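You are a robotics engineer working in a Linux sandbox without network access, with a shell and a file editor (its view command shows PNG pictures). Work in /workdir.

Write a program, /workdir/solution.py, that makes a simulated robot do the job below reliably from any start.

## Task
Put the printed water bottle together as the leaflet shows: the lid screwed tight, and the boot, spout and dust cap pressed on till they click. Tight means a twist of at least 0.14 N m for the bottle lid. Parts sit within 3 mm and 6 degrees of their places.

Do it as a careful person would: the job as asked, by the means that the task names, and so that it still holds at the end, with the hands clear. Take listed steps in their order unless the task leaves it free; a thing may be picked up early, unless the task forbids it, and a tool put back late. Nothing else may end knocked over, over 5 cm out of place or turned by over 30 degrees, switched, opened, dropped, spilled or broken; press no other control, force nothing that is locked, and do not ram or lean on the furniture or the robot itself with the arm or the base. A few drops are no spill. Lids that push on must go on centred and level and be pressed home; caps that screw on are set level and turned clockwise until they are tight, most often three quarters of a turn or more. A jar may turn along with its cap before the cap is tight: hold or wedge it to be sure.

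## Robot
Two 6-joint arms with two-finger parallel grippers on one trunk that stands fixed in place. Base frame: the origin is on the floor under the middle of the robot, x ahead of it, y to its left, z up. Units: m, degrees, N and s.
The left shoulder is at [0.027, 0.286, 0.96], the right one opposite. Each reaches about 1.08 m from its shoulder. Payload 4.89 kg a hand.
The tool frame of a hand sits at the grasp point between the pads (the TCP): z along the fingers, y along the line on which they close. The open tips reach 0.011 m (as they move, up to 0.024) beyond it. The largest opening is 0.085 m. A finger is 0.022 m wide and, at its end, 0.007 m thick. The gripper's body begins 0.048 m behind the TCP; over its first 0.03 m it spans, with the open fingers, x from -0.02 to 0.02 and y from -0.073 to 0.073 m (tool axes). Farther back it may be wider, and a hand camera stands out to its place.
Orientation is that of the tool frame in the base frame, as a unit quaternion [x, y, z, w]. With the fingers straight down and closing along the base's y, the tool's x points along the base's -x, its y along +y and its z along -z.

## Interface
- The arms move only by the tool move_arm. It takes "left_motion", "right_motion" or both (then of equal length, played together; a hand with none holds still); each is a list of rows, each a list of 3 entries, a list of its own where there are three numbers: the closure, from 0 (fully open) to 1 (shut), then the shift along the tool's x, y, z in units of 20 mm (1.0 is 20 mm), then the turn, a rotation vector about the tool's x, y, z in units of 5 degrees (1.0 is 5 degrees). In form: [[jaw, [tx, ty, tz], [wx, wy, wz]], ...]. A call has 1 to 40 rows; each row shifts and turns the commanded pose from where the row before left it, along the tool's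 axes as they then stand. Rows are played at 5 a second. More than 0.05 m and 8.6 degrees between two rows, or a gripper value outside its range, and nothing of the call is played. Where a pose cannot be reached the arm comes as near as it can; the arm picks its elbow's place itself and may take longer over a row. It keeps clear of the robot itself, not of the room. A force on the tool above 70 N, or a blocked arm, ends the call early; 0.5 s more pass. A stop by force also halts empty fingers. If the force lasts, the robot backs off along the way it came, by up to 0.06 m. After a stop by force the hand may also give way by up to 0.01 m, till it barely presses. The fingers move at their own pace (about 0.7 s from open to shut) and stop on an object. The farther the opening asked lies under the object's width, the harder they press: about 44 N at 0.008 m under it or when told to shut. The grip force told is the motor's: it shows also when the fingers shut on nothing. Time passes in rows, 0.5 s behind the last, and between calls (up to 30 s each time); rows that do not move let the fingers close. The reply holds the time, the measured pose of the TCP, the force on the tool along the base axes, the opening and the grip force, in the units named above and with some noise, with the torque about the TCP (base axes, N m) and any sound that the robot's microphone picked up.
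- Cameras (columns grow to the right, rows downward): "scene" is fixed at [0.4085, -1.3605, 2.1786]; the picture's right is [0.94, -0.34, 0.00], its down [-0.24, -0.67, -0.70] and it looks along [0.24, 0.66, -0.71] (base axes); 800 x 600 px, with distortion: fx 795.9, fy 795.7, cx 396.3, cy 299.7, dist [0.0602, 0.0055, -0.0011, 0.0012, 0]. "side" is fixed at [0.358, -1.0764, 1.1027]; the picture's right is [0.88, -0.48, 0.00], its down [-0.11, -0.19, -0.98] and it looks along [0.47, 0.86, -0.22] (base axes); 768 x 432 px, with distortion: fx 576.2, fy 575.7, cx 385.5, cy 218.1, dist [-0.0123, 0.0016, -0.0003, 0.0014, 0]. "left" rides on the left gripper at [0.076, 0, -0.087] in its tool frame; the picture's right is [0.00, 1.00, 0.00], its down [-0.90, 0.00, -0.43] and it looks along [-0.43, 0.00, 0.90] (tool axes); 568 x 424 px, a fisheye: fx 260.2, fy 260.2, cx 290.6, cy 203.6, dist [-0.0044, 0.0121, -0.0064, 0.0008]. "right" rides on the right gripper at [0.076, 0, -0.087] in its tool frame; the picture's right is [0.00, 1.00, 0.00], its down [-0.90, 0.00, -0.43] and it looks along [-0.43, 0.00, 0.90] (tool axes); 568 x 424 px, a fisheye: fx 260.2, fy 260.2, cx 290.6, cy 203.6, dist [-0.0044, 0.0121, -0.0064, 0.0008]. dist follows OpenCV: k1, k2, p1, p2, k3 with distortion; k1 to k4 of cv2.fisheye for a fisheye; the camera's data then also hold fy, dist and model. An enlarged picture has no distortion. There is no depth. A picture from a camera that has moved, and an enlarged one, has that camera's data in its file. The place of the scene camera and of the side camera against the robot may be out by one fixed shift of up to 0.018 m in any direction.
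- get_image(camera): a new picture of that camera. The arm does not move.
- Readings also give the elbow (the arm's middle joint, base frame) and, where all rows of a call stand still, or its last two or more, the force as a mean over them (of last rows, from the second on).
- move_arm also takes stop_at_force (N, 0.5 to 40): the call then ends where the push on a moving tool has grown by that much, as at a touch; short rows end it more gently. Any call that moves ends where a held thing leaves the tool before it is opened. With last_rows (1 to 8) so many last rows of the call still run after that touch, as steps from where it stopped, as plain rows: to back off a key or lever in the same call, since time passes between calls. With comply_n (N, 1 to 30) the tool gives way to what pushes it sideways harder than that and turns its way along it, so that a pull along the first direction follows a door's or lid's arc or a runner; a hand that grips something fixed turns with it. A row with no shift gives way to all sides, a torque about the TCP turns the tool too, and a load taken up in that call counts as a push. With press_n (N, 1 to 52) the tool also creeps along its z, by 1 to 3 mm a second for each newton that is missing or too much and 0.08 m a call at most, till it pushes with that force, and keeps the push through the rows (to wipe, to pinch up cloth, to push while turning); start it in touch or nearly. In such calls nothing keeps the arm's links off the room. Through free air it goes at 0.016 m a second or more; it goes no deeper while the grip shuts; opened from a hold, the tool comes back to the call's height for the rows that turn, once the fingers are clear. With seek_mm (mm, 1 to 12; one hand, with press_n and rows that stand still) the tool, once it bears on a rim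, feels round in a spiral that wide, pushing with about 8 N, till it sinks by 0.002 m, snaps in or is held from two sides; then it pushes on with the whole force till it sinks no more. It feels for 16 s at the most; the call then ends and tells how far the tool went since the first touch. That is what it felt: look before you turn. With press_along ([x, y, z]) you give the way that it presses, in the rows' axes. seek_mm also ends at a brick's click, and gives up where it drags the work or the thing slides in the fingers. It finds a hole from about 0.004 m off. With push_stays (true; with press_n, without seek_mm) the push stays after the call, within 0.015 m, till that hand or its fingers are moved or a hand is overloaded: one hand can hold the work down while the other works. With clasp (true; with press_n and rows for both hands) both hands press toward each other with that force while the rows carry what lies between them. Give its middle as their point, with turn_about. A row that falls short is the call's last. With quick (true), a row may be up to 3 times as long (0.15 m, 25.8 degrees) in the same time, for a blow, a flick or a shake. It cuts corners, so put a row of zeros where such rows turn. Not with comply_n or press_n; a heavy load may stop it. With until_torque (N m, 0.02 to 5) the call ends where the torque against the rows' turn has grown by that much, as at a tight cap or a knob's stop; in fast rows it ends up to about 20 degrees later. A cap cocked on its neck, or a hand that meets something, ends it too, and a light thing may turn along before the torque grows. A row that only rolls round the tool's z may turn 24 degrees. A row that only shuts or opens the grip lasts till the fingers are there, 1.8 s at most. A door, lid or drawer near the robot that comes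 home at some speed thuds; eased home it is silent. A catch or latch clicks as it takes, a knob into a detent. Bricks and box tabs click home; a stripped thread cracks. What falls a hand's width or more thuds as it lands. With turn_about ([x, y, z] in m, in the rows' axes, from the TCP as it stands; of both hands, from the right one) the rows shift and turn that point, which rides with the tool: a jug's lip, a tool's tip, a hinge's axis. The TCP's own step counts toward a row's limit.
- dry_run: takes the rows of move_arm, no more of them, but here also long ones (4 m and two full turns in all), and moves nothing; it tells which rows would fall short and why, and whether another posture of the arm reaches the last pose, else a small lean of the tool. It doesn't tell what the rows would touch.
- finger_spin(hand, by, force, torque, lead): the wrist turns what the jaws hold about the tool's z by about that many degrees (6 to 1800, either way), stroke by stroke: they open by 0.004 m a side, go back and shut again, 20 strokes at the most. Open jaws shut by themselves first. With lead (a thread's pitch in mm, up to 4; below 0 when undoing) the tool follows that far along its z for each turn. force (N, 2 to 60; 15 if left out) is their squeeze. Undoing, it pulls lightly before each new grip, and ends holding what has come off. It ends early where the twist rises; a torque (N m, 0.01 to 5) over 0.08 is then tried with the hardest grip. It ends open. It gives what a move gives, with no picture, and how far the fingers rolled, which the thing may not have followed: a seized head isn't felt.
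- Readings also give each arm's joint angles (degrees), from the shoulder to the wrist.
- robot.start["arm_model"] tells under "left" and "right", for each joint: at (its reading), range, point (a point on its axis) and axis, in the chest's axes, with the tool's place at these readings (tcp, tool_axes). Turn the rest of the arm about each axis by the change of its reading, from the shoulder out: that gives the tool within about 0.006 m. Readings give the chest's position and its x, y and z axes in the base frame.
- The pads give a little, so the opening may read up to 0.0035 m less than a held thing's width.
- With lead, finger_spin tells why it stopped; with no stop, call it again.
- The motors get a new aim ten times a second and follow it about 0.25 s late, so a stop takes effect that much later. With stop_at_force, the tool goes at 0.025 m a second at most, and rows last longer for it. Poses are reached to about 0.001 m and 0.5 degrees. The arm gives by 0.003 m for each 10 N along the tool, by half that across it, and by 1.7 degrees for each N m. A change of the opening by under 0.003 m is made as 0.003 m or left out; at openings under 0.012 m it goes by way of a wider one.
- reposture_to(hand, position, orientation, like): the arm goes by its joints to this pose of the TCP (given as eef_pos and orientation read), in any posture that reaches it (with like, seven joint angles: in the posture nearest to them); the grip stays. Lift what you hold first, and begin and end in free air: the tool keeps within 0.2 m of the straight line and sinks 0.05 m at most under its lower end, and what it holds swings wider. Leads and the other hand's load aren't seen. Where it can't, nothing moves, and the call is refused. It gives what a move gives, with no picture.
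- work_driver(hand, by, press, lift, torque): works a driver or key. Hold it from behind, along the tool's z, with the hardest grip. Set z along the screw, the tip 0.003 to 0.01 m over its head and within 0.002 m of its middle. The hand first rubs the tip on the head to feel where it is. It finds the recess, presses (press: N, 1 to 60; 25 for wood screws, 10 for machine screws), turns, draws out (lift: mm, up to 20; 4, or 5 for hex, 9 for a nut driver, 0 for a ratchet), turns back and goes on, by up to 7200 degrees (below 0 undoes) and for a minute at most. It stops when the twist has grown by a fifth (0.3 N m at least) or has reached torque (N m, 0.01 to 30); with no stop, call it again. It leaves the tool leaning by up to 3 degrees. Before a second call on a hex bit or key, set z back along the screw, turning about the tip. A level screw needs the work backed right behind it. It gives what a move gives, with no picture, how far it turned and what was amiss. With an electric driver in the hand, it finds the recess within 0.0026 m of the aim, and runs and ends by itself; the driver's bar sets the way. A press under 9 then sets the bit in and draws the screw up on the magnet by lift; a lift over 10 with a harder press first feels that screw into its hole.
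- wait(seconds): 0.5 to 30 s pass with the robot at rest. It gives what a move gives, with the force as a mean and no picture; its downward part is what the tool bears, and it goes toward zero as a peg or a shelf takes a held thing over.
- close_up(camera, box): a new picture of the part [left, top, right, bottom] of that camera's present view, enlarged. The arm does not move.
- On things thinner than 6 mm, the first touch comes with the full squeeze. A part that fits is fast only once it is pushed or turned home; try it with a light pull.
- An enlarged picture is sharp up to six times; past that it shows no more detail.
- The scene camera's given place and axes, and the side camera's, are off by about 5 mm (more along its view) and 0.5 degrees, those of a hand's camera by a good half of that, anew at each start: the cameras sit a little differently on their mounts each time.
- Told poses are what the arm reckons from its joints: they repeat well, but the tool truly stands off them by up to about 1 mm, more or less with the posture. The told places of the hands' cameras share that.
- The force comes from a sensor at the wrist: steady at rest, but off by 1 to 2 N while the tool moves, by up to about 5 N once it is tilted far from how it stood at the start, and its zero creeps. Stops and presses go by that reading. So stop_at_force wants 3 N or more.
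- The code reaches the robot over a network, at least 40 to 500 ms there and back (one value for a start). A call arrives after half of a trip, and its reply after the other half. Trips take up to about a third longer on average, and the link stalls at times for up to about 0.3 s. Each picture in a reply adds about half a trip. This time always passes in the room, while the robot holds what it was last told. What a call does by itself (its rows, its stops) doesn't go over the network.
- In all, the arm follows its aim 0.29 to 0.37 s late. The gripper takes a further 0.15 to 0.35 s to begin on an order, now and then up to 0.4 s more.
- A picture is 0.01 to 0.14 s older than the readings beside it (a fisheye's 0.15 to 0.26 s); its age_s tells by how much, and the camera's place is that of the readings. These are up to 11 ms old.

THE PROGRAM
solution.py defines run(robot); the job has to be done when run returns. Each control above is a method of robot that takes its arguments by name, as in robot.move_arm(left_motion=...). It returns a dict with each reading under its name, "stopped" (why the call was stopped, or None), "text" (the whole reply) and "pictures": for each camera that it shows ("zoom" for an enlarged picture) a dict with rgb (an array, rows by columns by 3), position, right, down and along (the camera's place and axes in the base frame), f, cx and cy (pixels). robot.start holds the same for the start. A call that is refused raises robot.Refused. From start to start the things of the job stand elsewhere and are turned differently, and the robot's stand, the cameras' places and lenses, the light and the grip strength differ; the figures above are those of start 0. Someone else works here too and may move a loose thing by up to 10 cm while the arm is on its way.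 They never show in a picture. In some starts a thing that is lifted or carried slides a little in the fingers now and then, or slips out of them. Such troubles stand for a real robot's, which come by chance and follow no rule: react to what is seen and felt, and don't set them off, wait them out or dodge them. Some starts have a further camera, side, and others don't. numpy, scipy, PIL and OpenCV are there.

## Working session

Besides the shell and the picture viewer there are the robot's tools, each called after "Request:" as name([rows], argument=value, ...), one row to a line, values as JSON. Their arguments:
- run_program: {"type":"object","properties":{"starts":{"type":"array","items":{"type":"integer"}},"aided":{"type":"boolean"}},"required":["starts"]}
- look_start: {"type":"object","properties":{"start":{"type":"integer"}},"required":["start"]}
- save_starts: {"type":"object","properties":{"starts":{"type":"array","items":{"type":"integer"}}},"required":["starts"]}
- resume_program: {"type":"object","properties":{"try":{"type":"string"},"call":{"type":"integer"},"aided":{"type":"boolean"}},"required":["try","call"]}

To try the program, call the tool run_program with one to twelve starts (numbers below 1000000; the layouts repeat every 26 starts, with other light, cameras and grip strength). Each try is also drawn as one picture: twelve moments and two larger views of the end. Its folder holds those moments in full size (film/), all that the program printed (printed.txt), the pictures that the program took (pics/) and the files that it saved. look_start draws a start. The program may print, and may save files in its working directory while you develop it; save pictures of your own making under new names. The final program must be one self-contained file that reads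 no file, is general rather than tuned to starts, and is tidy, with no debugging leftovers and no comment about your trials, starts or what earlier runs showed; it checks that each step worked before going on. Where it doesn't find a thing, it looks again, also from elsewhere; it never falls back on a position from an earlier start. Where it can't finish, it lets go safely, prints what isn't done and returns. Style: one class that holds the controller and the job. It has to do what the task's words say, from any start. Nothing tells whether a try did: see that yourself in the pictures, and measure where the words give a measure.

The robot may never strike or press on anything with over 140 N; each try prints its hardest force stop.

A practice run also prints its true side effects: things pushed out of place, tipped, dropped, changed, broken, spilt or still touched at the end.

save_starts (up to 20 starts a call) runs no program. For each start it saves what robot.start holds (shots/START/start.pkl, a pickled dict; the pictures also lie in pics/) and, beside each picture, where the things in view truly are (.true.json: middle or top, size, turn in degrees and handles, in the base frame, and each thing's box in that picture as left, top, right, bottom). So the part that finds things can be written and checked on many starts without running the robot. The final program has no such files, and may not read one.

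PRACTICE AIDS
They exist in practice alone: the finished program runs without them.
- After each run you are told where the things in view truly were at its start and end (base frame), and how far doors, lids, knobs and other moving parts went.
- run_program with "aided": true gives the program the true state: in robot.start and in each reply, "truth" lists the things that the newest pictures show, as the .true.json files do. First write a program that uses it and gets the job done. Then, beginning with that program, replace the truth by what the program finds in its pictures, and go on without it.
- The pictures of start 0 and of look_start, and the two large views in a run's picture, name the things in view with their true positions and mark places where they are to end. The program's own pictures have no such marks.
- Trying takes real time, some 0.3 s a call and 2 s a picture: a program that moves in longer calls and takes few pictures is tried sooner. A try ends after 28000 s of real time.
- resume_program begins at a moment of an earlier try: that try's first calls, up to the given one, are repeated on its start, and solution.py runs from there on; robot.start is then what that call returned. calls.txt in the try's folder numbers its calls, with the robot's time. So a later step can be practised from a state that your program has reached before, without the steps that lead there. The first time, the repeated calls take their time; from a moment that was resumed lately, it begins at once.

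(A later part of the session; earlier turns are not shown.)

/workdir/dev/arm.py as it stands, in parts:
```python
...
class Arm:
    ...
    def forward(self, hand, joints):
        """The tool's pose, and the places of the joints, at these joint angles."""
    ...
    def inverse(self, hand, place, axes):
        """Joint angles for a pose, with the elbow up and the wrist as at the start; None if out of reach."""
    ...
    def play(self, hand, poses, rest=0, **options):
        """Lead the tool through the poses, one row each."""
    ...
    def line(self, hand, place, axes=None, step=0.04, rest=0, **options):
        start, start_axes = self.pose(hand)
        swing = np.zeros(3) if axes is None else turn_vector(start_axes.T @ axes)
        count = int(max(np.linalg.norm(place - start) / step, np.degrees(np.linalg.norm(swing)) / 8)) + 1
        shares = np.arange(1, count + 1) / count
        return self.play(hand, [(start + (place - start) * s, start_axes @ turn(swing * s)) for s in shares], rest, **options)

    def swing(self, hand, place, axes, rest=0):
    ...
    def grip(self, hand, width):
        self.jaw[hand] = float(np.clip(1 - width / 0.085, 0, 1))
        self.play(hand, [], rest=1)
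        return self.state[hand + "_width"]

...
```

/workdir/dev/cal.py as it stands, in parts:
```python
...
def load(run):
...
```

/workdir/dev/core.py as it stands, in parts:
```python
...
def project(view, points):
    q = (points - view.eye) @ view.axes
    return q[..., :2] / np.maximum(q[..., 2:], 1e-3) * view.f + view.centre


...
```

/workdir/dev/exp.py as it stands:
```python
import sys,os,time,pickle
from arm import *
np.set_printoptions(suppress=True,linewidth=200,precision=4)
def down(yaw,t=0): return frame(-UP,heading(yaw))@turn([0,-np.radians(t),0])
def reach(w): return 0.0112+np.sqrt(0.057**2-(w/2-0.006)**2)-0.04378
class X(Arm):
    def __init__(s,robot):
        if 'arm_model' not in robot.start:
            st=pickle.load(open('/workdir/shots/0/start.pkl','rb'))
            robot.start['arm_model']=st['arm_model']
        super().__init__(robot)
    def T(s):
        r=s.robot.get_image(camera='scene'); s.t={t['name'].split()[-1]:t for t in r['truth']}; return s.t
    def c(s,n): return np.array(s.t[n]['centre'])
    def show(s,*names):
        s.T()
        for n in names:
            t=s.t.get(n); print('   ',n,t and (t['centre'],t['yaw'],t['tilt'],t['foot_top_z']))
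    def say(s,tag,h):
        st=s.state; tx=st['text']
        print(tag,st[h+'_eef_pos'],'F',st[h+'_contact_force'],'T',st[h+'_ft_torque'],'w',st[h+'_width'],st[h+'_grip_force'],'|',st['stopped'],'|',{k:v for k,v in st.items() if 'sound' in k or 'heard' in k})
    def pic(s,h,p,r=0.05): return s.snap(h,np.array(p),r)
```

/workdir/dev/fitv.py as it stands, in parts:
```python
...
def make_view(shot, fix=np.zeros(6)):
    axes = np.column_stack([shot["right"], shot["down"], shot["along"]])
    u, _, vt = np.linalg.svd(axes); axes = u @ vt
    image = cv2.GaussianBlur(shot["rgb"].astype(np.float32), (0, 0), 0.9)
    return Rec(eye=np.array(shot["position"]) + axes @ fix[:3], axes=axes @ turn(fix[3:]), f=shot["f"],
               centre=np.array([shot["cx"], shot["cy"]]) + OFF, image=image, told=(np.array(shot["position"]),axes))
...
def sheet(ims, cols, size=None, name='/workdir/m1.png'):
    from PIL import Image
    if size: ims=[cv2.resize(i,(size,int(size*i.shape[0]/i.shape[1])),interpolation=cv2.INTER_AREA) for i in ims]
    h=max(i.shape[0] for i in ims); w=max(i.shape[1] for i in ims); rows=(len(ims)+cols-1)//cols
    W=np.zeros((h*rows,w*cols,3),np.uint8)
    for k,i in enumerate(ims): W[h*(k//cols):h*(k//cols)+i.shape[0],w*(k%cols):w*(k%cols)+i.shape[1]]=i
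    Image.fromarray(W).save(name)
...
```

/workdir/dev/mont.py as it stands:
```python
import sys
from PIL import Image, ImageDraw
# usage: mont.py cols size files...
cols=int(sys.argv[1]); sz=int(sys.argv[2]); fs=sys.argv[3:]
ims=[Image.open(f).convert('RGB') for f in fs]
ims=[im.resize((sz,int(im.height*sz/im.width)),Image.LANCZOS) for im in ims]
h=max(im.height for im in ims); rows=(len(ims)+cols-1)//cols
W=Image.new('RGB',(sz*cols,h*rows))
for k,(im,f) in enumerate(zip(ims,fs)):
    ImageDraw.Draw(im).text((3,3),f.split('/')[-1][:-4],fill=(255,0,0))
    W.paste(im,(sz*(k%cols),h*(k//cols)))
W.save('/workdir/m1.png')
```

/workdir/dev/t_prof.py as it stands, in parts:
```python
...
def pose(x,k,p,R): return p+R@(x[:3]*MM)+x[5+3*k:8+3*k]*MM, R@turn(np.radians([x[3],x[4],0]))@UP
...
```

Request:
resume_program(try="025_start26", call=116, aided=true)

```text
start 26: the program ran to its end; ended at 201 s after 34 calls; force stops 0; side effects: wb lid is still touched; picture: runs/026_start26/film.png
truly, at the start (base frame, m): bottle boot middle [0.86, -0.106, 0.75], turned -6.0 degrees; carry loop middle [0.891, 0.109, 0.76], turned -83.0 degrees; sealing ring middle [0.869, 0.297, 0.758], turned -83.0 degrees; drinking straw middle [0.873, -0.38, 0.815], turned -88.0 degrees; printed bottle middle [0.879, 0.21, 0.81], turned -83.0 degrees; bottle lid middle [0.827, -0.263, 0.758], turned -111.0 degrees; drinking spout middle [0.903, -0.298, 0.763], turned 81.0 degrees; dust cap middle [0.927, -0.537, 0.766], turned -15.0 degrees; bottle parts board middle [0.881, 0.196, 0.748], turned -83.0 degrees; small yellow t-shirt middle [0.747, 0.508, 0.775], its own corners (two of the hem, then the upper outer ends) [[0.669, 0.501, 0.745], [0.741, 0.511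, 0.745], [0.798, 0.407, 0.745], [0.693, 0.583, 0.745]], the middle of its top edge [0.832, 0.483, 0.749], 21% lying open; lid parts board middle [0.874, -0.404, 0.764], turned -88.0 degrees; shirt tote middle [0.852, 0.495, 0.77], turned -90.0 degrees; small green t-shirt middle [0.956, 0.502, 0.776], its own corners (two of the hem, then the upper outer ends) [[0.938, 0.494, 0.765], [0.959, 0.488, 0.745], [0.975, 0.562, 0.745], [0.98, 0.398, 0.752]], the middle of its top edge [1.018, 0.498, 0.745], 20% lying open
truly, at the end (base frame, m): bottle boot middle [0.702, 0.004, 0.75], turned -98.0 degrees; carry loop middle [0.689, 0.007, 0.848], turned 168.0 degrees; sealing ring middle [0.702, 0.004, 0.855], turned 168.0 degrees; drinking straw middle [0.873, -0.38, 0.815], turned -88.0 degrees; printed bottle middle [0.702, 0.004, 0.806], turned 168.0 degrees; bottle lid middle [0.702, 0.004, 0.871], turned 110.0 degrees; drinking spout middle [0.903, -0.298, 0.763], turned 81.0 degrees; dust cap middle [0.927, -0.537, 0.766], turned -15.0 degrees; bottle parts board middle [0.881, 0.196, 0.748], turned -83.0 degrees; small yellow t-shirt middle [0.747, 0.508, 0.775], its own corners (two of the hem, then the upper outer ends) [[0.669, 0.501, 0.745], [0.741, 0.511, 0.745], [0.798, 0.407, 0.745], [0.693, 0.583, 0.745]], the middle of its top edge [0.832, 0.483, 0.749], 21% lying open; shirt tote middle [0.852, 0.495, 0.77], turned -90.0 degrees
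4, 0.03] w 0.0544 40.9 | None | {}
      [('lid', -136.0, 0.871), ('bottle', -108.0, 0.806), ('boot', -33.0, 0.75), ('loop', -108.0, 0.848)]
turn6 [0.701, -0.0001, 0.8779] F [-0.5, -1.8, 7.9] T [-0.31, 0.06, 0.03] w 0.0544 40.9 | None | {}
      [('lid', -156.0, 0.871), ('bottle', -111.0, 0.806), ('boot', -36.0, 0.75), ('loop', -111.0, 0.848)]
turn7 [0.7012, 0.0004, 0.8778] F [1.2, -1.6, 5.1] T [-0.1, -0.06, 0.05] w 0.0544 40.6 | None | {}
      [('lid', -176.0, 0.871), ('bottle', -122.0, 0.806), ('boot', -47.0, 0.75), ('loop', -122.0, 0.848)]
turn8 [0.7007, 0.0004, 0.8778] F [0.3, -0.2, 5.3] T [-0.02, 0.03, 0.08] w 0.0544 40.7 | None | {}
      [('lid', 164.0, 0.871), ('bottle', -139.0, 0.806), ('boot', -63.0, 0.75), ('loop', -140.0, 0.848)]
turn9 [0.7011, 0.0005, 0.8778] F [1.8, -1.2, 4.8] T [-0.06, -0.1, 0.07] w 0.0544 41.6 | None | {}
      [('lid', 144.0, 0.871), ('bottle', -159.0, 0.806), ('boot', -81.0, 0.75), ('loop', -159.0, 0.848)]
turn10 [0.7011, 0.0007, 0.8777] F [0.4, -0.2, 0.7] T [0.0, -0.16, -0.05] w 0.0544 40.5 | stopped in row 4 (right hand): the torque grew by the amount asked; the commanded pose is now the measured one | {}
      [('lid', 137.0, 0.871), ('bottle', -165.0, 0.806), ('boot', -83.0, 0.75), ('loop', -165.0, 0.848)]
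turn11 [0.7017, 0.0015, 0.8777] F [0.1, 0.6, 0.6] T [-0.04, -0.03, -0.01] w 0.0544 40.7 | stopped in row 3 (right hand): the torque grew by the amount asked; the commanded pose is now the measured one | {}
      [('lid', 131.0, 0.871), ('bottle', -171.0, 0.806), ('boot', -87.0, 0.75), ('loop', -172.0, 0.848)]
turn12 [0.7023, 0.0018, 0.8777] F [0.5, 0.2, 0.9] T [-0.02, 0.0, -0.03] w 0.0544 40.8 | stopped in row 3 (right hand): the torque grew by the amount asked; the commanded pose is now the measured one | {}
      [('lid', 124.0, 0.871), ('bottle', -178.0, 0.806), ('boot', -90.0, 0.75), ('loop', -178.0, 0.848)]
turn13 [0.7025, 0.0023, 0.8777] F [0.2, 0.3, 0.6] T [0.02, -0.06, 0.0] w 0.0544 40.6 | stopped in row 3 (right hand): the torque grew by the amount asked; the commanded pose is now the measured one | {}
      [('lid', 117.0, 0.871), ('bottle', 175.0, 0.806), ('boot', -94.0, 0.75), ('loop', 175.0, 0.848)]
turn14 [0.7032, 0.0025, 0.8775] F [0.1, -0.1, 0.4] T [0.0, -0.05, -0.04] w 0.0544 40.8 | stopped in row 4 (right hand): the torque grew by the amount asked; the commanded pose is now the measured one | {}
      [('lid', 110.0, 0.871), ('bottle', 168.0, 0.806), ('boot', -98.0, 0.75), ('loop', 168.0, 0.848)]
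```

```bash
cd /workdir; cut -c1-200 runs/026_start26/printed.txt | head -14
```

```text
turn0 [0.7003, 0.0007, 0.8791] F [-1.0, -0.8, 5.9] T [-0.05, 0.06, 0.03] w 0.0544 40.8 | None | {}
      [('lid', -36.0, 0.872), ('bottle', -103.0, 0.806), ('boot', -28.0, 0.75), ('loop', -103.0, 0.848)]
turn1 [0.7004, 0.001, 0.8789] F [0.5, 1.0, 5.2] T [0.01, 0.03, 0.02] w 0.0544 40.8 | None | {}
      [('lid', -56.0, 0.872), ('bottle', -103.0, 0.806), ('boot', -28.0, 0.75), ('loop', -103.0, 0.848)]
turn2 [0.7009, 0.0005, 0.8788] F [1.4, -0.2, 5.8] T [-0.01, -0.09, 0.02] w 0.0544 40.5 | None | {}
      [('lid', -76.0, 0.872), ('bottle', -106.0, 0.806), ('boot', -31.0, 0.75), ('loop', -106.0, 0.848)]
turn3 [0.7013, 0.0008, 0.8784] F [0.9, -1.4, 5.4] T [-0.05, 0.07, 0.03] w 0.0544 40.7 | None | {}
      [('lid', -96.0, 0.871), ('bottle', -106.0, 0.806), ('boot', -31.0, 0.75), ('loop', -106.0, 0.848)]
turn4 [0.7015, 0.0005, 0.8782] F [1.1, -1.1, 5.3] T [-0.07, 0.07, 0.03] w 0.0544 41.5 | None | {}
      [('lid', -116.0, 0.871), ('bottle', -107.0, 0.806), ('boot', -32.0, 0.75), ('loop', -107.0, 0.848)]
turn5 [0.7015, 0.0005, 0.8781] F [1.5, -1.8, 7.2] T [-0.1, 0.14, 0.03] w 0.0544 40.9 | None | {}
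      [('lid', -136.0, 0.871), ('bottle', -108.0, 0.806), ('boot', -33.0, 0.75), ('loop', -108.0, 0.848)]
turn6 [0.701, -0.0001, 0.8779] F [-0.5, -1.8, 7.9] T [-0.31, 0.06, 0.03] w 0.0544 40.9 | None | {}
      [('lid', -156.0, 0.871), ('bottle', -111.0, 0.806), ('boot', -36.0, 0.75), ('loop', -111.0, 0.848)]
```

```bash
cd /workdir; cat > solution.py <<'EOF'
import sys
sys.path.insert(0,'/workdir/dev')
from exp import *
def run(robot):
    a=X(robot); h='right'; a.jaw[h]=1-.045/.085
    a.line(h,a.pose(h)[0]+UP*.002); a.grip(h,.065); p,R=a.pose(h); a.swing(h,p,down(8)); a.grip(h,.045)
    a.state=robot.move_arm(right_motion=[[a.jaw[h],[0,0,0],[0,0,2]]]*9,press_n=5); a.T()
    B=a.c('bottle'); g=np.r_[B[:2],.787]; R=down(270,-75)
    print(np.degrees(a.inverse('left',g,R)), a.forward('left',a.inverse('left',g,R))[2])
    a.swing('left',np.array([.68,.2,.95]),down(270)); a.swing('left',g-R[:,2]*.1,R); a.line('left',g+R[:,2]*0.0,stop_at_force=6); a.grip('left',.045); a.say('hold','left')
    robot.get_image(camera='scene'); 
    def rel(): a.T(); return (a.t['lid']['yaw']-a.t['bottle']['yaw']+180)%360-180,a.t['bottle']['yaw'],a.t['lid']['centre'][2]
    for i in range(45):
        a.state=robot.move_arm(right_motion=[[a.jaw[h],[0,0,0],[0,0,1.0 if i<8 else .4]]]+[[a.jaw[h],[0,0,0],[0,0,0]]]*3)
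        s=a.state; print(i,s['right_ft_torque'][2],s['left_ft_torque'][2],s['right_contact_force'][2],rel(),s.get('heard',''))
        if s.get('heard') or abs(s['right_ft_torque'][2])>2.5: break
EOF
```

```text
(no output)
```

Request:
resume_program(try="025_start26", call=116, aided=true)

```text
start 26: the program ran to its end; ended at 272 s after 101 calls; force stops 0; side effects: wb cup is still touched; wb lid is still touched; picture: runs/027_start26/film.png
truly, at the start (base frame, m): bottle boot middle [0.86, -0.106, 0.75], turned -6.0 degrees; carry loop middle [0.891, 0.109, 0.76], turned -83.0 degrees; sealing ring middle [0.869, 0.297, 0.758], turned -83.0 degrees; drinking straw middle [0.873, -0.38, 0.815], turned -88.0 degrees; printed bottle middle [0.879, 0.21, 0.81], turned -83.0 degrees; bottle lid middle [0.827, -0.263, 0.758], turned -111.0 degrees; drinking spout middle [0.903, -0.298, 0.763], turned 81.0 degrees; dust cap middle [0.927, -0.537, 0.766], turned -15.0 degrees; bottle parts board middle [0.881, 0.196, 0.748], turned -83.0 degrees; small yellow t-shirt middle [0.747, 0.508, 0.775], its own corners (two of the hem, then the upper outer ends) [[0.669, 0.501, 0.745], [0.741, 0.511, 0.745], [0.798, 0.407, 0.745], [0.693, 0.583, 0.745]], the middle of its top edge [0.832, 0.483, 0.749], 21% lying open; lid parts board middle [0.874, -0.404, 0.764], turned -88.0 degrees; shirt tote middle [0.852, 0.495, 0.77], turned -90.0 degrees; small green t-shirt middle [0.956, 0.502, 0.776], its own corners (two of the hem, then the upper outer ends) [[0.938, 0.494, 0.765], [0.959, 0.488, 0.745], [0.975, 0.562, 0.745], [0.98, 0.398, 0.752]], the middle of its top edge [1.018, 0.498, 0.745], 20% lying open
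truly, at the end (base frame, m): bottle boot middle [0.701, -0.004, 0.751], turned -71.0 degrees; carry loop middle [0.688, -0.006, 0.849], turned -159.0 degrees; sealing ring middle [0.701, -0.001, 0.855], turned -161.0 degrees; drinking straw middle [0.873, -0.38, 0.815], turned -88.0 degrees; printed bottle middle [0.701, -0.002, 0.807], turned -158.0 degrees; bottle lid middle [0.701, -0.001, 0.871], turned 141.0 degrees; drinking spout middle [0.903, -0.298, 0.763], turned 81.0 degrees; dust cap middle [0.927, -0.537, 0.766], turned -15.0 degrees; bottle parts board middle [0.881, 0.196, 0.748], turned -83.0 degrees
[  4.7092  61.1519  90.4524 168.6254  15.699  107.645 ] [[0.0599 0.4201 0.96  ]
 [0.0486 0.2826 0.96  ]
 [0.4303 0.3826 1.1652]
 [0.6161 0.3673 0.8204]
 [0.6057 0.2407 0.8204]
 [0.701  0.1363 0.8237]]
hold [0.7022, 0.0249, 0.8192] F [2.0, 3.4, 0.6] T [-0.64, 0.1, 0.01] w 0.0537 48.3 | None | {}
0 0.02 -0.05 1.8 (-5.0, -106.0, 0.871) 
1 0.03 0.01 3.2 (-10.0, -106.0, 0.871) 
2 -0.01 -0.01 1.8 (-15.0, -106.0, 0.871) 
3 -0.02 -0.06 1.5 (-20.0, -106.0, 0.871) 
4 0.02 -0.11 1.9 (-25.0, -106.0, 0.871) 
5 0.04 -0.17 2.5 (-30.0, -106.0, 0.871) 
6 -0.02 -0.03 1.1 (-35.0, -106.0, 0.871) 
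7 0.03 -0.16 2.7 (-40.0, -106.0, 0.871) 
8 0.05 -0.11 2.4 (-42.0, -106.0, 0.871) 
9 0.05 -0.1 2.4 (-44.0, -106.0, 0.871) 
10 0.03 -0.05 2.1 (-46.0, -106.0, 0.871) 
11 0.03 -0.05 0.3 (-48.0, -106.0, 0.871) 
12 -0.01 0.03 2.8 (-50.0, -106.0, 0.871) 
13 0.08 -0.1 2.6 (-52.0, -106.0, 0.871) 
14 0.18 -0.18 0.4 (-54.0, -106.0, 0.871) 
15 0.22 -0.27 1.3 (-56.0, -106.0, 0.871) 
16 0.31 -0.33 3.0 (-56.0, -107.0, 0.871) 
17 0.46 -0.38 1.0 (-57.0, -108.0, 0.871) 
18 0.48 -0.44 2.0 (-58.0, -109.0, 0.871) 
19 0.61 -0.5 1.9 (-59.0, -110.0, 0.871) 
20 0.84 -0.67 1.8 (-59.0, -111.0, 0.871) 
21 0.06 -0.13 1.4 (-60.0, -114.0, 0.871) 
22 0.17 -0.2 2.2 (-60.0, -116.0, 0.871) 
23 0.31 -0.23 3.2 (-60.0, -117.0, 0.871) 
24 0.39 -0.3 3.9 (-61.0, -119.0, 0.871) 
25 0.4 -0.36 3.5 (-60.0, -121.0, 0.871) 
26 0.46 -0.36 4.0 (-60.0, -123.0, 0.871) 
27 0.47 -0.37 4.1 (-60.0, -125.0, 0.871) 
28 0.02 0.07 3.5 (-61.0, -127.0, 0.871) 
29 0.11 -0.14 2.9 (-61.0, -129.0, 0.871) 
30 0.06 -0.07 2.7 (-61.0, -131.0, 0.871) 
31 0.06 -0.09 3.1 (-61.0, -133.0, 0.871) 
32 0.29 -0.28 4.0 (-61.0, -135.0, 0.871) 
33 0.31 -0.3 4.1 (-60.0, -137.0, 0.871) 
34 0.01 0.11 0.0 (-61.0, -139.0, 0.871) 
35 0.61 -0.42 -0.5 (-61.0, -140.0, 0.871) 
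36 0.87 -0.65 0.3 (-61.0, -141.0, 0.871) 
37 0.11 0.07 -0.6 (-62.0, -144.0, 0.871) 
38 0.26 -0.08 0.5 (-61.0, -146.0, 0.871) 
39 0.34 -0.17 0.8 (-61.0, -148.0, 0.871) 
40 0.48 -0.33 0.4 (-61.0, -150.0, 0.872) 
41 0.02 0.1 2.9 (-61.0, -153.0, 0.872) 
42 0.05 0.05 0.1 (-61.0, -155.0, 0.871) 
43 0.16 -0.04 -0.1 (-62.0, -156.0, 0.871) 
44 0.29 -0.13 -0.2 (-61.0, -158.0, 0.871)
```

```bash
cd /workdir
cat > solution.py <<'EOF'
import sys
sys.path.insert(0,'/workdir/dev')
from exp import *
def run(robot):
    a=X(robot); h='right'; a.jaw[h]=1-.045/.085
    a.line(h,a.pose(h)[0]+UP*.002); a.grip(h,.065); p,R=a.pose(h); a.swing(h,p,down(8)); a.grip(h,.045)
    def rel(): a.T(); return (a.t['lid']['yaw']-a.t['bottle']['yaw']+180)%360-180,a.t['bottle']['yaw'],a.t['boot']['yaw'],a.t['lid']['centre']
    a.play(h,[],rest=8,press_n=25); a.say('press',h)
    for i in range(12):
        a.state=robot.move_arm(right_motion=[[a.jaw[h],[0,0,0],[0,0,1]]]*4,press_n=25)
        s=a.state; print(i,s['right_ft_torque'][2],s['right_contact_force'],s['right_eef_pos'],rel(),s.get('heard',''))
    a.line(h,a.pose(h)[0]+UP*.008); a.say('up',h); a.grip(h,.075); a.line(h,a.pose(h)[0]+UP*.06); print(rel())
    s=a.c('straw'); R=down(180); a.grip(h,.03); a.swing(h,np.r_[s[:2],.95],R); z=.8695+reach(.007)
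    a.line(h,np.r_[s[:2],z],stop_at_force=4); a.grip(h,0.003); a.say('straw',h)
    a.line(h,np.r_[s[:2],z+.05],step=.01); a.say('pulled',h); a.line(h,np.r_[s[:2],z+.155]); L=a.c('lid'); a.swing(h,np.r_[L[:2],z+.155],R,rest=1); a.show('straw','lid')
    p=a.pose(h)[0]+(a.c('lid')-a.c('straw'))*[1,1,0]; a.line(h,p-UP*0.008,rest=1); a.pic(h,L+UP*.02,.03)
    a.line(h,p-UP*0.05,step=.002,stop_at_force=3); a.say('in',h); a.show('straw')
    if not a.state['stopped']: a.line(h,p-UP*0.16,step=.005,stop_at_force=3); a.say('in2',h); a.show('straw','lid')
    a.grip(h,.03); a.line(h,a.pose(h)[0]+UP*.05); a.show('straw'); a.pic(h,L+UP*.02,.03)
EOF
```

```text
(no output)
```

Request:
resume_program(try="025_start26", call=116, aided=true)

```text
start 26: the program ran to its end; ended at 233 s after 51 calls; force stops 0; side effects: none; picture: runs/028_start26/film.png
truly, at the start (base frame, m): bottle boot middle [0.86, -0.106, 0.75], turned -6.0 degrees; carry loop middle [0.891, 0.109, 0.76], turned -83.0 degrees; sealing ring middle [0.869, 0.297, 0.758], turned -83.0 degrees; drinking straw middle [0.873, -0.38, 0.815], turned -88.0 degrees; printed bottle middle [0.879, 0.21, 0.81], turned -83.0 degrees; bottle lid middle [0.827, -0.263, 0.758], turned -111.0 degrees; drinking spout middle [0.903, -0.298, 0.763], turned 81.0 degrees; dust cap middle [0.927, -0.537, 0.766], turned -15.0 degrees; bottle parts board middle [0.881, 0.196, 0.748], turned -83.0 degrees; small yellow t-shirt middle [0.747, 0.508, 0.775], its own corners (two of the hem, then the upper outer ends) [[0.669, 0.501, 0.745], [0.741, 0.511, 0.745], [0.798, 0.407, 0.745], [0.693, 0.583, 0.745]], the middle of its top edge [0.832, 0.483, 0.749], 21% lying open; lid parts board middle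 [0.874, -0.404, 0.764], turned -88.0 degrees; shirt tote middle [0.852, 0.495, 0.77], turned -90.0 degrees; small green t-shirt middle [0.956, 0.502, 0.776], its own corners (two of the hem, then the upper outer ends) [[0.938, 0.494, 0.765], [0.959, 0.488, 0.745], [0.975, 0.562, 0.745], [0.98, 0.398, 0.752]], the middle of its top edge [1.018, 0.498, 0.745], 20% lying open
truly, at the end (base frame, m): bottle boot middle [0.701, 0.003, 0.75], turned -78.0 degrees; carry loop middle [0.688, 0.007, 0.848], turned 163.0 degrees; sealing ring middle [0.701, 0.003, 0.855], turned 163.0 degrees; drinking straw middle [0.702, 0.003, 0.834], turned -88.0 degrees; printed bottle middle [0.701, 0.003, 0.806], turned 164.0 degrees; bottle lid middle [0.701, 0.003, 0.871], turned 104.0 degrees; drinking spout middle [0.903, -0.298, 0.763], turned 81.0 degrees; dust cap middle [0.927, -0.537, 0.766], turned -15.0 degrees; small yellow t-shirt middle [0.747, 0.508, 0.775], its own corners (two of the hem, then the upper outer ends) [[0.669, 0.501, 0.745], [0.741, 0.511, 0.745], [0.798, 0.407, 0.745], [0.693, 0.583, 0.745]], the middle of its top edge [0.832, 0.483, 0.749], 21% lying open; bottle parts board middle [0.881, 0.196, 0.748], turned -83.0 degrees; shirt tote middle [0.852, 0.495, 0.77], turned -90.0 degrees
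press [0.701, 0.0005, 0.8792] F [-6.1, -4.4, 26.7] T [0.07, 0.09, 0.01] w 0.0544 41.1 | None | {}
0 0.05 [-0.9, -1.0, 23.8] [0.7008, 0.0009, 0.8789] (66.0, -102.0, -27.0, [0.703, 0.001, 0.872]) 
1 0.03 [-1.6, -0.7, 25.8] [0.7011, 0.0014, 0.8787] (46.0, -102.0, -27.0, [0.703, 0.001, 0.872]) 
2 0.04 [1.4, 1.9, 23.1] [0.7014, 0.0017, 0.8784] (26.0, -102.0, -27.0, [0.703, 0.001, 0.872]) 
3 0.04 [1.0, 1.5, 25.4] [0.702, 0.0017, 0.8782] (6.0, -102.0, -27.0, [0.703, 0.001, 0.871]) 
4 0.04 [0.6, 0.7, 25.3] [0.7022, 0.0018, 0.8779] (-14.0, -102.0, -27.0, [0.703, 0.001, 0.871]) 
5 0.04 [2.8, 0.2, 25.0] [0.7025, 0.0017, 0.8777] (-34.0, -102.0, -27.0, [0.702, 0.001, 0.871]) 
6 0.09 [3.1, 0.5, 23.2] [0.703, 0.0016, 0.8774] (-53.0, -103.0, -28.0, [0.702, 0.001, 0.871]) 
7 0.12 [-0.1, -2.1, 24.1] [0.7021, 0.0006, 0.8774] (-59.0, -117.0, -36.0, [0.701, 0.0, 0.871]) 
8 0.16 [0.1, -0.2, 25.4] [0.702, 0.0012, 0.8769] (-59.0, -137.0, -47.0, [0.701, 0.002, 0.871]) 
9 0.14 [-0.6, -1.0, 26.3] [0.7017, 0.0007, 0.8768] (-59.0, -157.0, -57.0, [0.701, 0.001, 0.871]) 
10 0.14 [-0.6, -0.9, 24.8] [0.7014, 0.0006, 0.8767] (-59.0, -176.0, -67.0, [0.701, 0.002, 0.871]) 
11 0.22 [-1.4, -1.8, 25.0] [0.7021, 0.0011, 0.8766] (-60.0, 164.0, -78.0, [0.701, 0.003, 0.871]) 
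up [0.7018, 0.0009, 0.8766] F [2.6, 0.9, 10.9] T [-0.12, -0.09, 0.05] w 0.0544 40.7 | None | {}
(-60.0, 164.0, -78.0, [0.701, 0.003, 0.871])
straw [0.8734, -0.3803, 0.8933] F [0.1, -0.2, -0.1] T [0.02, 0.0, 0.02] w 0.0071 46.5 | None | {}
pulled [0.8726, -0.3799, 0.944] F [0.1, -0.1, -1.3] T [0.0, 0.01, -0.01] w 0.0071 46.6 | None | {}
    straw ([0.698, 0.003, 0.97], -88.0, 0, [0.903, 1.038])
    lid ([0.701, 0.003, 0.871], 104.0, 0, [0.857, 0.884])
in [0.7018, 0.0024, 0.9981] F [0.0, -0.2, -0.2] T [0.02, -0.01, 0.01] w 0.0071 46.9 | None | {}
    straw ([0.702, 0.003, 0.92], -88.0, 0, [0.853, 0.988])
in2 [0.702, 0.0023, 0.9115] F [-0.3, -0.2, 1.0] T [-0.01, 0.0, 0.01] w 0.0071 46.4 | stopped in row 20 (right hand): the force on the tool changed by as much as was asked; the commanded pose now lies on the row's line, as far along as the tool got | {}
    straw ([0.702, 0.003, 0.834], -88.0, 0, [0.766, 0.901])
    lid ([0.701, 0.003, 0.871], 104.0, 0, [0.857, 0.884])
    straw ([0.702, 0.003, 0.834], -88.0, 0, [0.766, 0.901])
```

```bash
cd /workdir; cut -c1-170 runs/028_start26/printed.txt | head -12;  grep move_arm runs/028_start26/calls.txt | tail -1
```

```text
press [0.701, 0.0005, 0.8792] F [-6.1, -4.4, 26.7] T [0.07, 0.09, 0.01] w 0.0544 41.1 | None | {}
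0 0.05 [-0.9, -1.0, 23.8] [0.7008, 0.0009, 0.8789] (66.0, -102.0, -27.0, [0.703, 0.001, 0.872]) 
1 0.03 [-1.6, -0.7, 25.8] [0.7011, 0.0014, 0.8787] (46.0, -102.0, -27.0, [0.703, 0.001, 0.872]) 
2 0.04 [1.4, 1.9, 23.1] [0.7014, 0.0017, 0.8784] (26.0, -102.0, -27.0, [0.703, 0.001, 0.872]) 
3 0.04 [1.0, 1.5, 25.4] [0.702, 0.0017, 0.8782] (6.0, -102.0, -27.0, [0.703, 0.001, 0.871]) 
4 0.04 [0.6, 0.7, 25.3] [0.7022, 0.0018, 0.8779] (-14.0, -102.0, -27.0, [0.703, 0.001, 0.871]) 
5 0.04 [2.8, 0.2, 25.0] [0.7025, 0.0017, 0.8777] (-34.0, -102.0, -27.0, [0.702, 0.001, 0.871]) 
6 0.09 [3.1, 0.5, 23.2] [0.703, 0.0016, 0.8774] (-53.0, -103.0, -28.0, [0.702, 0.001, 0.871]) 
7 0.12 [-0.1, -2.1, 24.1] [0.7021, 0.0006, 0.8774] (-59.0, -117.0, -36.0, [0.701, 0.0, 0.871]) 
8 0.16 [0.1, -0.2, 25.4] [0.702, 0.0012, 0.8769] (-59.0, -137.0, -47.0, [0.701, 0.002, 0.871]) 
9 0.14 [-0.6, -1.0, 26.3] [0.7017, 0.0007, 0.8768] (-59.0, -157.0, -57.0, [0.701, 0.001, 0.871]) 
10 0.14 [-0.6, -0.9, 24.8] [0.7014, 0.0006, 0.8767] (-59.0, -176.0, -67.0, [0.701, 0.002, 0.871]) 
165 232.3 s move_arm
```

```bash
cd /workdir; cat > solution.py <<'EOF'
import sys
sys.path.insert(0,'/workdir/dev')
from exp import *
def run(robot):
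    a=X(robot); h='right'; a.grip(h,.05); a.T(); R=down(180)
    def press(n):
        a.show(n,'lid')
        for f in (8,15,22,30,38,46):
            a.play(h,[],rest=6,press_n=f); a.say('press%d'%f,h); a.show(n)
            if a.state.get('heard'): break
        a.line(h,a.pose(h)[0]+UP*.0003*f); a.say('up',h); a.grip(h,.075); a.line(h,a.pose(h)[0]+UP*.06); a.show(n); a.pic(h,L+UP*.02,.04)
    s=a.c('spout'); a.swing(h,np.r_[s[:2],.96],R); z=.7505+reach(.026)
    a.line(h,np.r_[s[:2],z+.04],stop_at_force=4); a.line(h,np.r_[s[:2],z],stop_at_force=4); a.grip(h,0.015); a.say('spout',h)
    a.line(h,np.r_[s[:2],z+.165]); L=a.c('lid'); a.swing(h,np.r_[L[:2],z+.165],R,rest=1); a.show('spout','lid')
    p=a.pose(h)[0]+(a.c('lid')-a.c('spout'))*[1,1,0]; a.line(h,p-UP*0.008,rest=1); a.pic(h,L+UP*.02,.03)
    a.line(h,p-UP*0.05,step=.002,stop_at_force=4); a.say('touch',h); press('spout')
    a.show('cap'); s=a.c('cap'); a.swing(h,np.r_[.8,-.5,.97],R); a.line(h,np.r_[s[:2],.86]); z=.762+reach(.047)
    a.line(h,np.r_[s[:2],z],stop_at_force=4); a.grip(h,0.043); a.say('cap',h); a.line(h,a.pose(h)[0]+UP*.03)
    a.line(h,np.r_[.75,-.5,.81]); a.line(h,np.r_[.75,-.5,.75],step=.005,stop_at_force=5); a.grip(h,.075); a.line(h,np.r_[.75,-.5,.83]); a.show('cap')
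    s=a.c('cap'); z=.748+reach(.047); a.line(h,np.r_[s[:2],z]); a.grip(h,0.042); a.say('cap',h)
    a.line(h,np.r_[s[:2],z+.18]); a.swing(h,np.r_[L[:2],z+.18],R,rest=1); a.show('cap','lid')
    p=a.pose(h)[0]+(a.c('lid')-a.c('cap'))*[1,1,0]; a.line(h,p-UP*0.008,rest=1); a.pic(h,L+UP*.04,.04)
    a.line(h,p-UP*0.06,step=.002,stop_at_force=4); a.say('touch',h); press('cap')
    robot.close_up(camera='scene',box=[290,270,400,380])
EOF
```

```text
(no output)
```

Request:
resume_program(try="028_start26", call=165, aided=true)

```text
start 26: the program ran to its end; ended at 314 s after 60 calls; force stops 0; side effects: none; picture: runs/029_start26/film.png
truly, at the start (base frame, m): bottle boot middle [0.86, -0.106, 0.75], turned -6.0 degrees; carry loop middle [0.891, 0.109, 0.76], turned -83.0 degrees; sealing ring middle [0.869, 0.297, 0.758], turned -83.0 degrees; drinking straw middle [0.873, -0.38, 0.815], turned -88.0 degrees; printed bottle middle [0.879, 0.21, 0.81], turned -83.0 degrees; bottle lid middle [0.827, -0.263, 0.758], turned -111.0 degrees; drinking spout middle [0.903, -0.298, 0.763], turned 81.0 degrees; dust cap middle [0.927, -0.537, 0.766], turned -15.0 degrees; bottle parts board middle [0.881, 0.196, 0.748], turned -83.0 degrees; small yellow t-shirt middle [0.747, 0.508, 0.775], its own corners (two of the hem, then the upper outer ends) [[0.669, 0.501, 0.745], [0.741, 0.511, 0.745], [0.798, 0.407, 0.745], [0.693, 0.583, 0.745]], the middle of its top edge [0.832, 0.483, 0.749], 21% lying open; lid parts board middle [0.874, -0.404, 0.764], turned -88.0 degrees; shirt tote middle [0.852, 0.495, 0.77], turned -90.0 degrees; small green t-shirt middle [0.956, 0.502, 0.776], its own corners (two of the hem, then the upper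 outer ends) [[0.938, 0.494, 0.765], [0.959, 0.488, 0.745], [0.975, 0.562, 0.745], [0.98, 0.398, 0.752]], the middle of its top edge [1.018, 0.498, 0.745], 20% lying open
truly, at the end (base frame, m): bottle boot middle [0.702, 0.004, 0.75], turned -79.0 degrees; carry loop middle [0.689, 0.008, 0.848], turned 162.0 degrees; sealing ring middle [0.702, 0.004, 0.854], turned 161.0 degrees; drinking straw middle [0.702, 0.003, 0.833], turned -89.0 degrees; printed bottle middle [0.702, 0.004, 0.806], turned 162.0 degrees; bottle lid middle [0.702, 0.004, 0.87], turned 103.0 degrees; drinking spout middle [0.702, 0.004, 0.893], turned 72.0 degrees; dust cap middle [0.702, 0.004, 0.895], turned -15.0 degrees; bottle parts board middle [0.881, 0.196, 0.748], turned -83.0 degrees; small yellow t-shirt middle [0.747, 0.508, 0.775], its own corners (two of the hem, then the upper outer ends) [[0.669, 0.501, 0.745], [0.741, 0.511, 0.745], [0.798, 0.407, 0.745], [0.693, 0.583, 0.745]], the middle of its top edge [0.832, 0.483, 0.749], 21% lying open; shirt tote middle [0.852, 0.495, 0.77], turned -90.0 degrees
.003, 0.9], 81.0, 0, [0.884, 0.915])
    lid ([0.701, 0.003, 0.871], 104.0, 0, [0.857, 0.884])
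press8 [0.7013, 0.0027, 0.9108] F [-0.6, -0.6, 7.1] T [-0.08, 0.1, 0.02] w 0.0272 49.8 | None | {}
    spout ([0.702, 0.003, 0.9], 81.0, 0, [0.884, 0.915])
press15 [0.7014, 0.0026, 0.9105] F [0.9, 0.1, 14.0] T [-0.11, 0.07, 0.03] w 0.0272 49.4 | None | {}
    spout ([0.702, 0.003, 0.899], 81.0, 1, [0.884, 0.915])
press22 [0.7011, 0.0026, 0.9033] F [-1.3, -0.5, 11.2] T [0.02, -0.06, 0.02] w 0.0265 49.5 | None | {}
    spout ([0.703, 0.003, 0.894], 74.0, 5, [0.877, 0.911])
press30 [0.7013, 0.0026, 0.9011] F [-5.1, -1.5, 29.6] T [-0.06, 0.04, 0.01] w 0.0265 49.7 | None | {'heard': 'snap'}
    spout ([0.702, 0.003, 0.893], 73.0, 0, [0.877, 0.908])
up [0.7015, 0.0031, 0.9012] F [-1.9, -1.6, 12.8] T [0.13, -0.12, 0.01] w 0.0265 49.9 | None | {}
    spout ([0.702, 0.003, 0.893], 73.0, 0, [0.877, 0.908])
    cap ([0.927, -0.536, 0.766], -15.0, 11, [0.739, 0.793])
cap [0.9279, -0.5355, 0.7854] F [-0.4, -0.6, 3.2] T [0.1, 0.06, 0.03] w 0.0459 18.7 | None | {}
    cap ([0.743, -0.498, 0.761], -13.0, 0, [0.74, 0.783])
cap [0.7429, -0.4983, 0.7708] F [0.1, -0.5, -0.7] T [0.06, 0.0, 0.03] w 0.0456 21.5 | None | {}
    cap ([0.699, 0.003, 0.94], -13.0, 0, [0.918, 0.962])
    lid ([0.702, 0.003, 0.87], 104.0, 0, [0.857, 0.884])
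touch [0.7028, 0.0036, 0.9073] F [-0.6, -0.6, 0.2] T [0.04, -0.07, 0.0] w 0.0476 35.3 | stopped in row 21 (right hand): the force on the tool changed by as much as was asked; the commanded pose now lies on the row's line, as far along as the tool got | {}
    cap ([0.703, 0.004, 0.898], -13.0, 0, [0.877, 0.92])
    lid ([0.702, 0.003, 0.87], 104.0, 0, [0.857, 0.884])
press8 [0.7029, 0.0036, 0.9072] F [-1.1, -1.1, 7.6] T [-0.03, 0.05, 0.0] w 0.0476 35.8 | None | {}
    cap ([0.703, 0.004, 0.898], -13.0, 0, [0.877, 0.92])
press15 [0.7031, 0.0037, 0.9071] F [-1.4, -0.7, 15.1] T [-0.16, 0.14, 0.0] w 0.0476 35.3 | None | {}
    cap ([0.703, 0.004, 0.898], -13.0, 0, [0.877, 0.92])
press22 [0.7034, 0.0036, 0.9065] F [0.8, 0.2, 20.8] T [-0.31, 0.09, 0.02] w 0.0476 35.3 | None | {}
    cap ([0.703, 0.004, 0.898], -13.0, 2, [0.875, 0.92])
press30 [0.7027, 0.0034, 0.9003] F [-6.3, -3.1, 30.9] T [-0.25, 0.11, -0.01] w 0.0473 45.5 | None | {'heard': 'snap'}
    cap ([0.702, 0.004, 0.895], -15.0, 0, [0.873, 0.916])
up [0.703, 0.0034, 0.9004] F [-2.6, -1.2, 13.1] T [-0.12, -0.09, -0.01] w 0.0473 45.1 | None | {}
    cap ([0.702, 0.004, 0.895], -15.0, 0, [0.873, 0.916])
```

```bash
cd /workdir; cut -c1-150 runs/029_start26/printed.txt | head -16; python3 dev/mont.py 5 312 $(ls runs/029_start26/pics/*zoom*.png | tail -5)
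```

```text
spout [0.9022, -0.2979, 0.7744] F [0.0, -0.3, 0.1] T [0.05, 0.01, 0.01] w 0.0272 50.3 | None | {}
    spout ([0.701, 0.003, 0.928], 81.0, 0, [0.912, 0.943])
    lid ([0.701, 0.003, 0.871], 104.0, 0, [0.857, 0.884])
touch [0.7012, 0.0026, 0.9108] F [0.0, 0.2, 0.1] T [-0.03, 0.03, 0.01] w 0.0272 49.8 | stopped in row 14 (right hand): the force on the tool changed b
    spout ([0.702, 0.003, 0.9], 81.0, 0, [0.884, 0.915])
    lid ([0.701, 0.003, 0.871], 104.0, 0, [0.857, 0.884])
press8 [0.7013, 0.0027, 0.9108] F [-0.6, -0.6, 7.1] T [-0.08, 0.1, 0.02] w 0.0272 49.8 | None | {}
    spout ([0.702, 0.003, 0.9], 81.0, 0, [0.884, 0.915])
press15 [0.7014, 0.0026, 0.9105] F [0.9, 0.1, 14.0] T [-0.11, 0.07, 0.03] w 0.0272 49.4 | None | {}
    spout ([0.702, 0.003, 0.899], 81.0, 1, [0.884, 0.915])
press22 [0.7011, 0.0026, 0.9033] F [-1.3, -0.5, 11.2] T [0.02, -0.06, 0.02] w 0.0265 49.5 | None | {}
    spout ([0.703, 0.003, 0.894], 74.0, 5, [0.877, 0.911])
press30 [0.7013, 0.0026, 0.9011] F [-5.1, -1.5, 29.6] T [-0.06, 0.04, 0.01] w 0.0265 49.7 | None | {'heard': 'snap'}
    spout ([0.702, 0.003, 0.893], 73.0, 0, [0.877, 0.908])
up [0.7015, 0.0031, 0.9012] F [-1.9, -1.6, 12.8] T [0.13, -0.12, 0.01] w 0.0265 49.9 | None | {}
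    spout ([0.702, 0.003, 0.893], 73.0, 0, [0.877, 0.908])
```

View /workdir/m1.png

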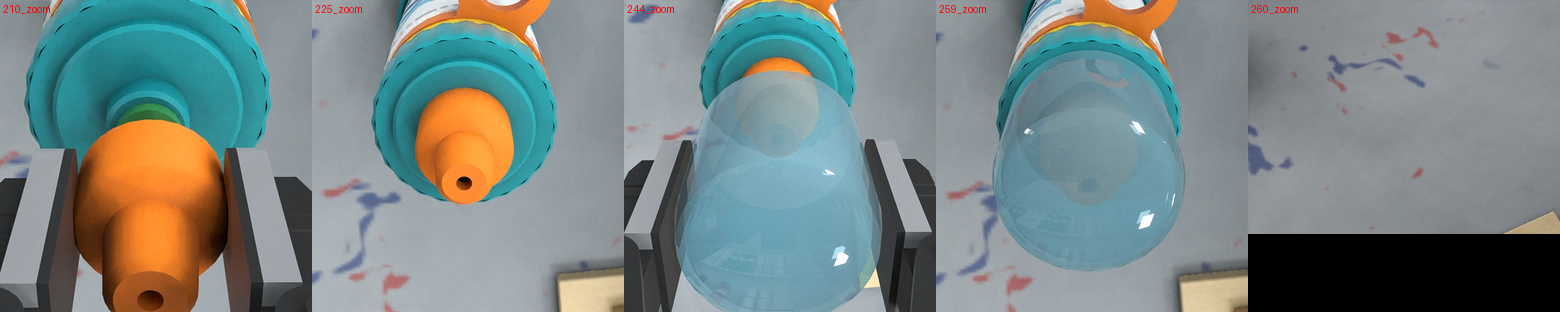

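```bash
cd /workdir
cat > dev/t_col.py <<'EOF'
import pickle,glob,sys
from fitv import *
ims=[]
for s in (1,2,3,6,8,9,11,33,36,38):
    V=pickle.load(open(f'/workdir/runs/014_start{s}/views.pkl','rb'))
    for v in V[3:]:
        w=make_view(v['shot']); t=[t for t in v['truth'] if t['name']=='printed bottle']
        white=np.median(w.image.reshape(-1,3),0)
        if not t: continue
        c=project(w,np.array(t[0]['centre'])).astype(int); 
        im=cv2.getRectSubPix(v['shot']['rgb'],(200,200),(float(c[0]),float(c[1])))
        ims.append(im); print(s,white.round(),end='; ')
sheet(ims,7,220)
EOF
cd dev; python3 t_col.py
```

```text
1 [122. 118. 113.]; 1 [111. 106.  90.]; 2 [170. 178. 182.]; 2 [146. 154. 157.]; 3 [124. 133. 144.]; 3 [114. 122. 132.]; 6 [122. 122. 117.]; 6 [113. 111.  95.]; 8 [126. 127. 126.]; 8 [123. 123. 118.]; 9 [127. 125. 126.]; 9 [121. 120. 117.]; 11 [142. 141. 141.]; 11 [125. 123. 122.]; 33 [125. 119. 113.]; 33 [108. 103.  86.]; 36 [139. 140. 138.]; 36 [117. 119. 109.]; 38 [141. 140. 131.]; 38 [132. 133. 120.]; 
```

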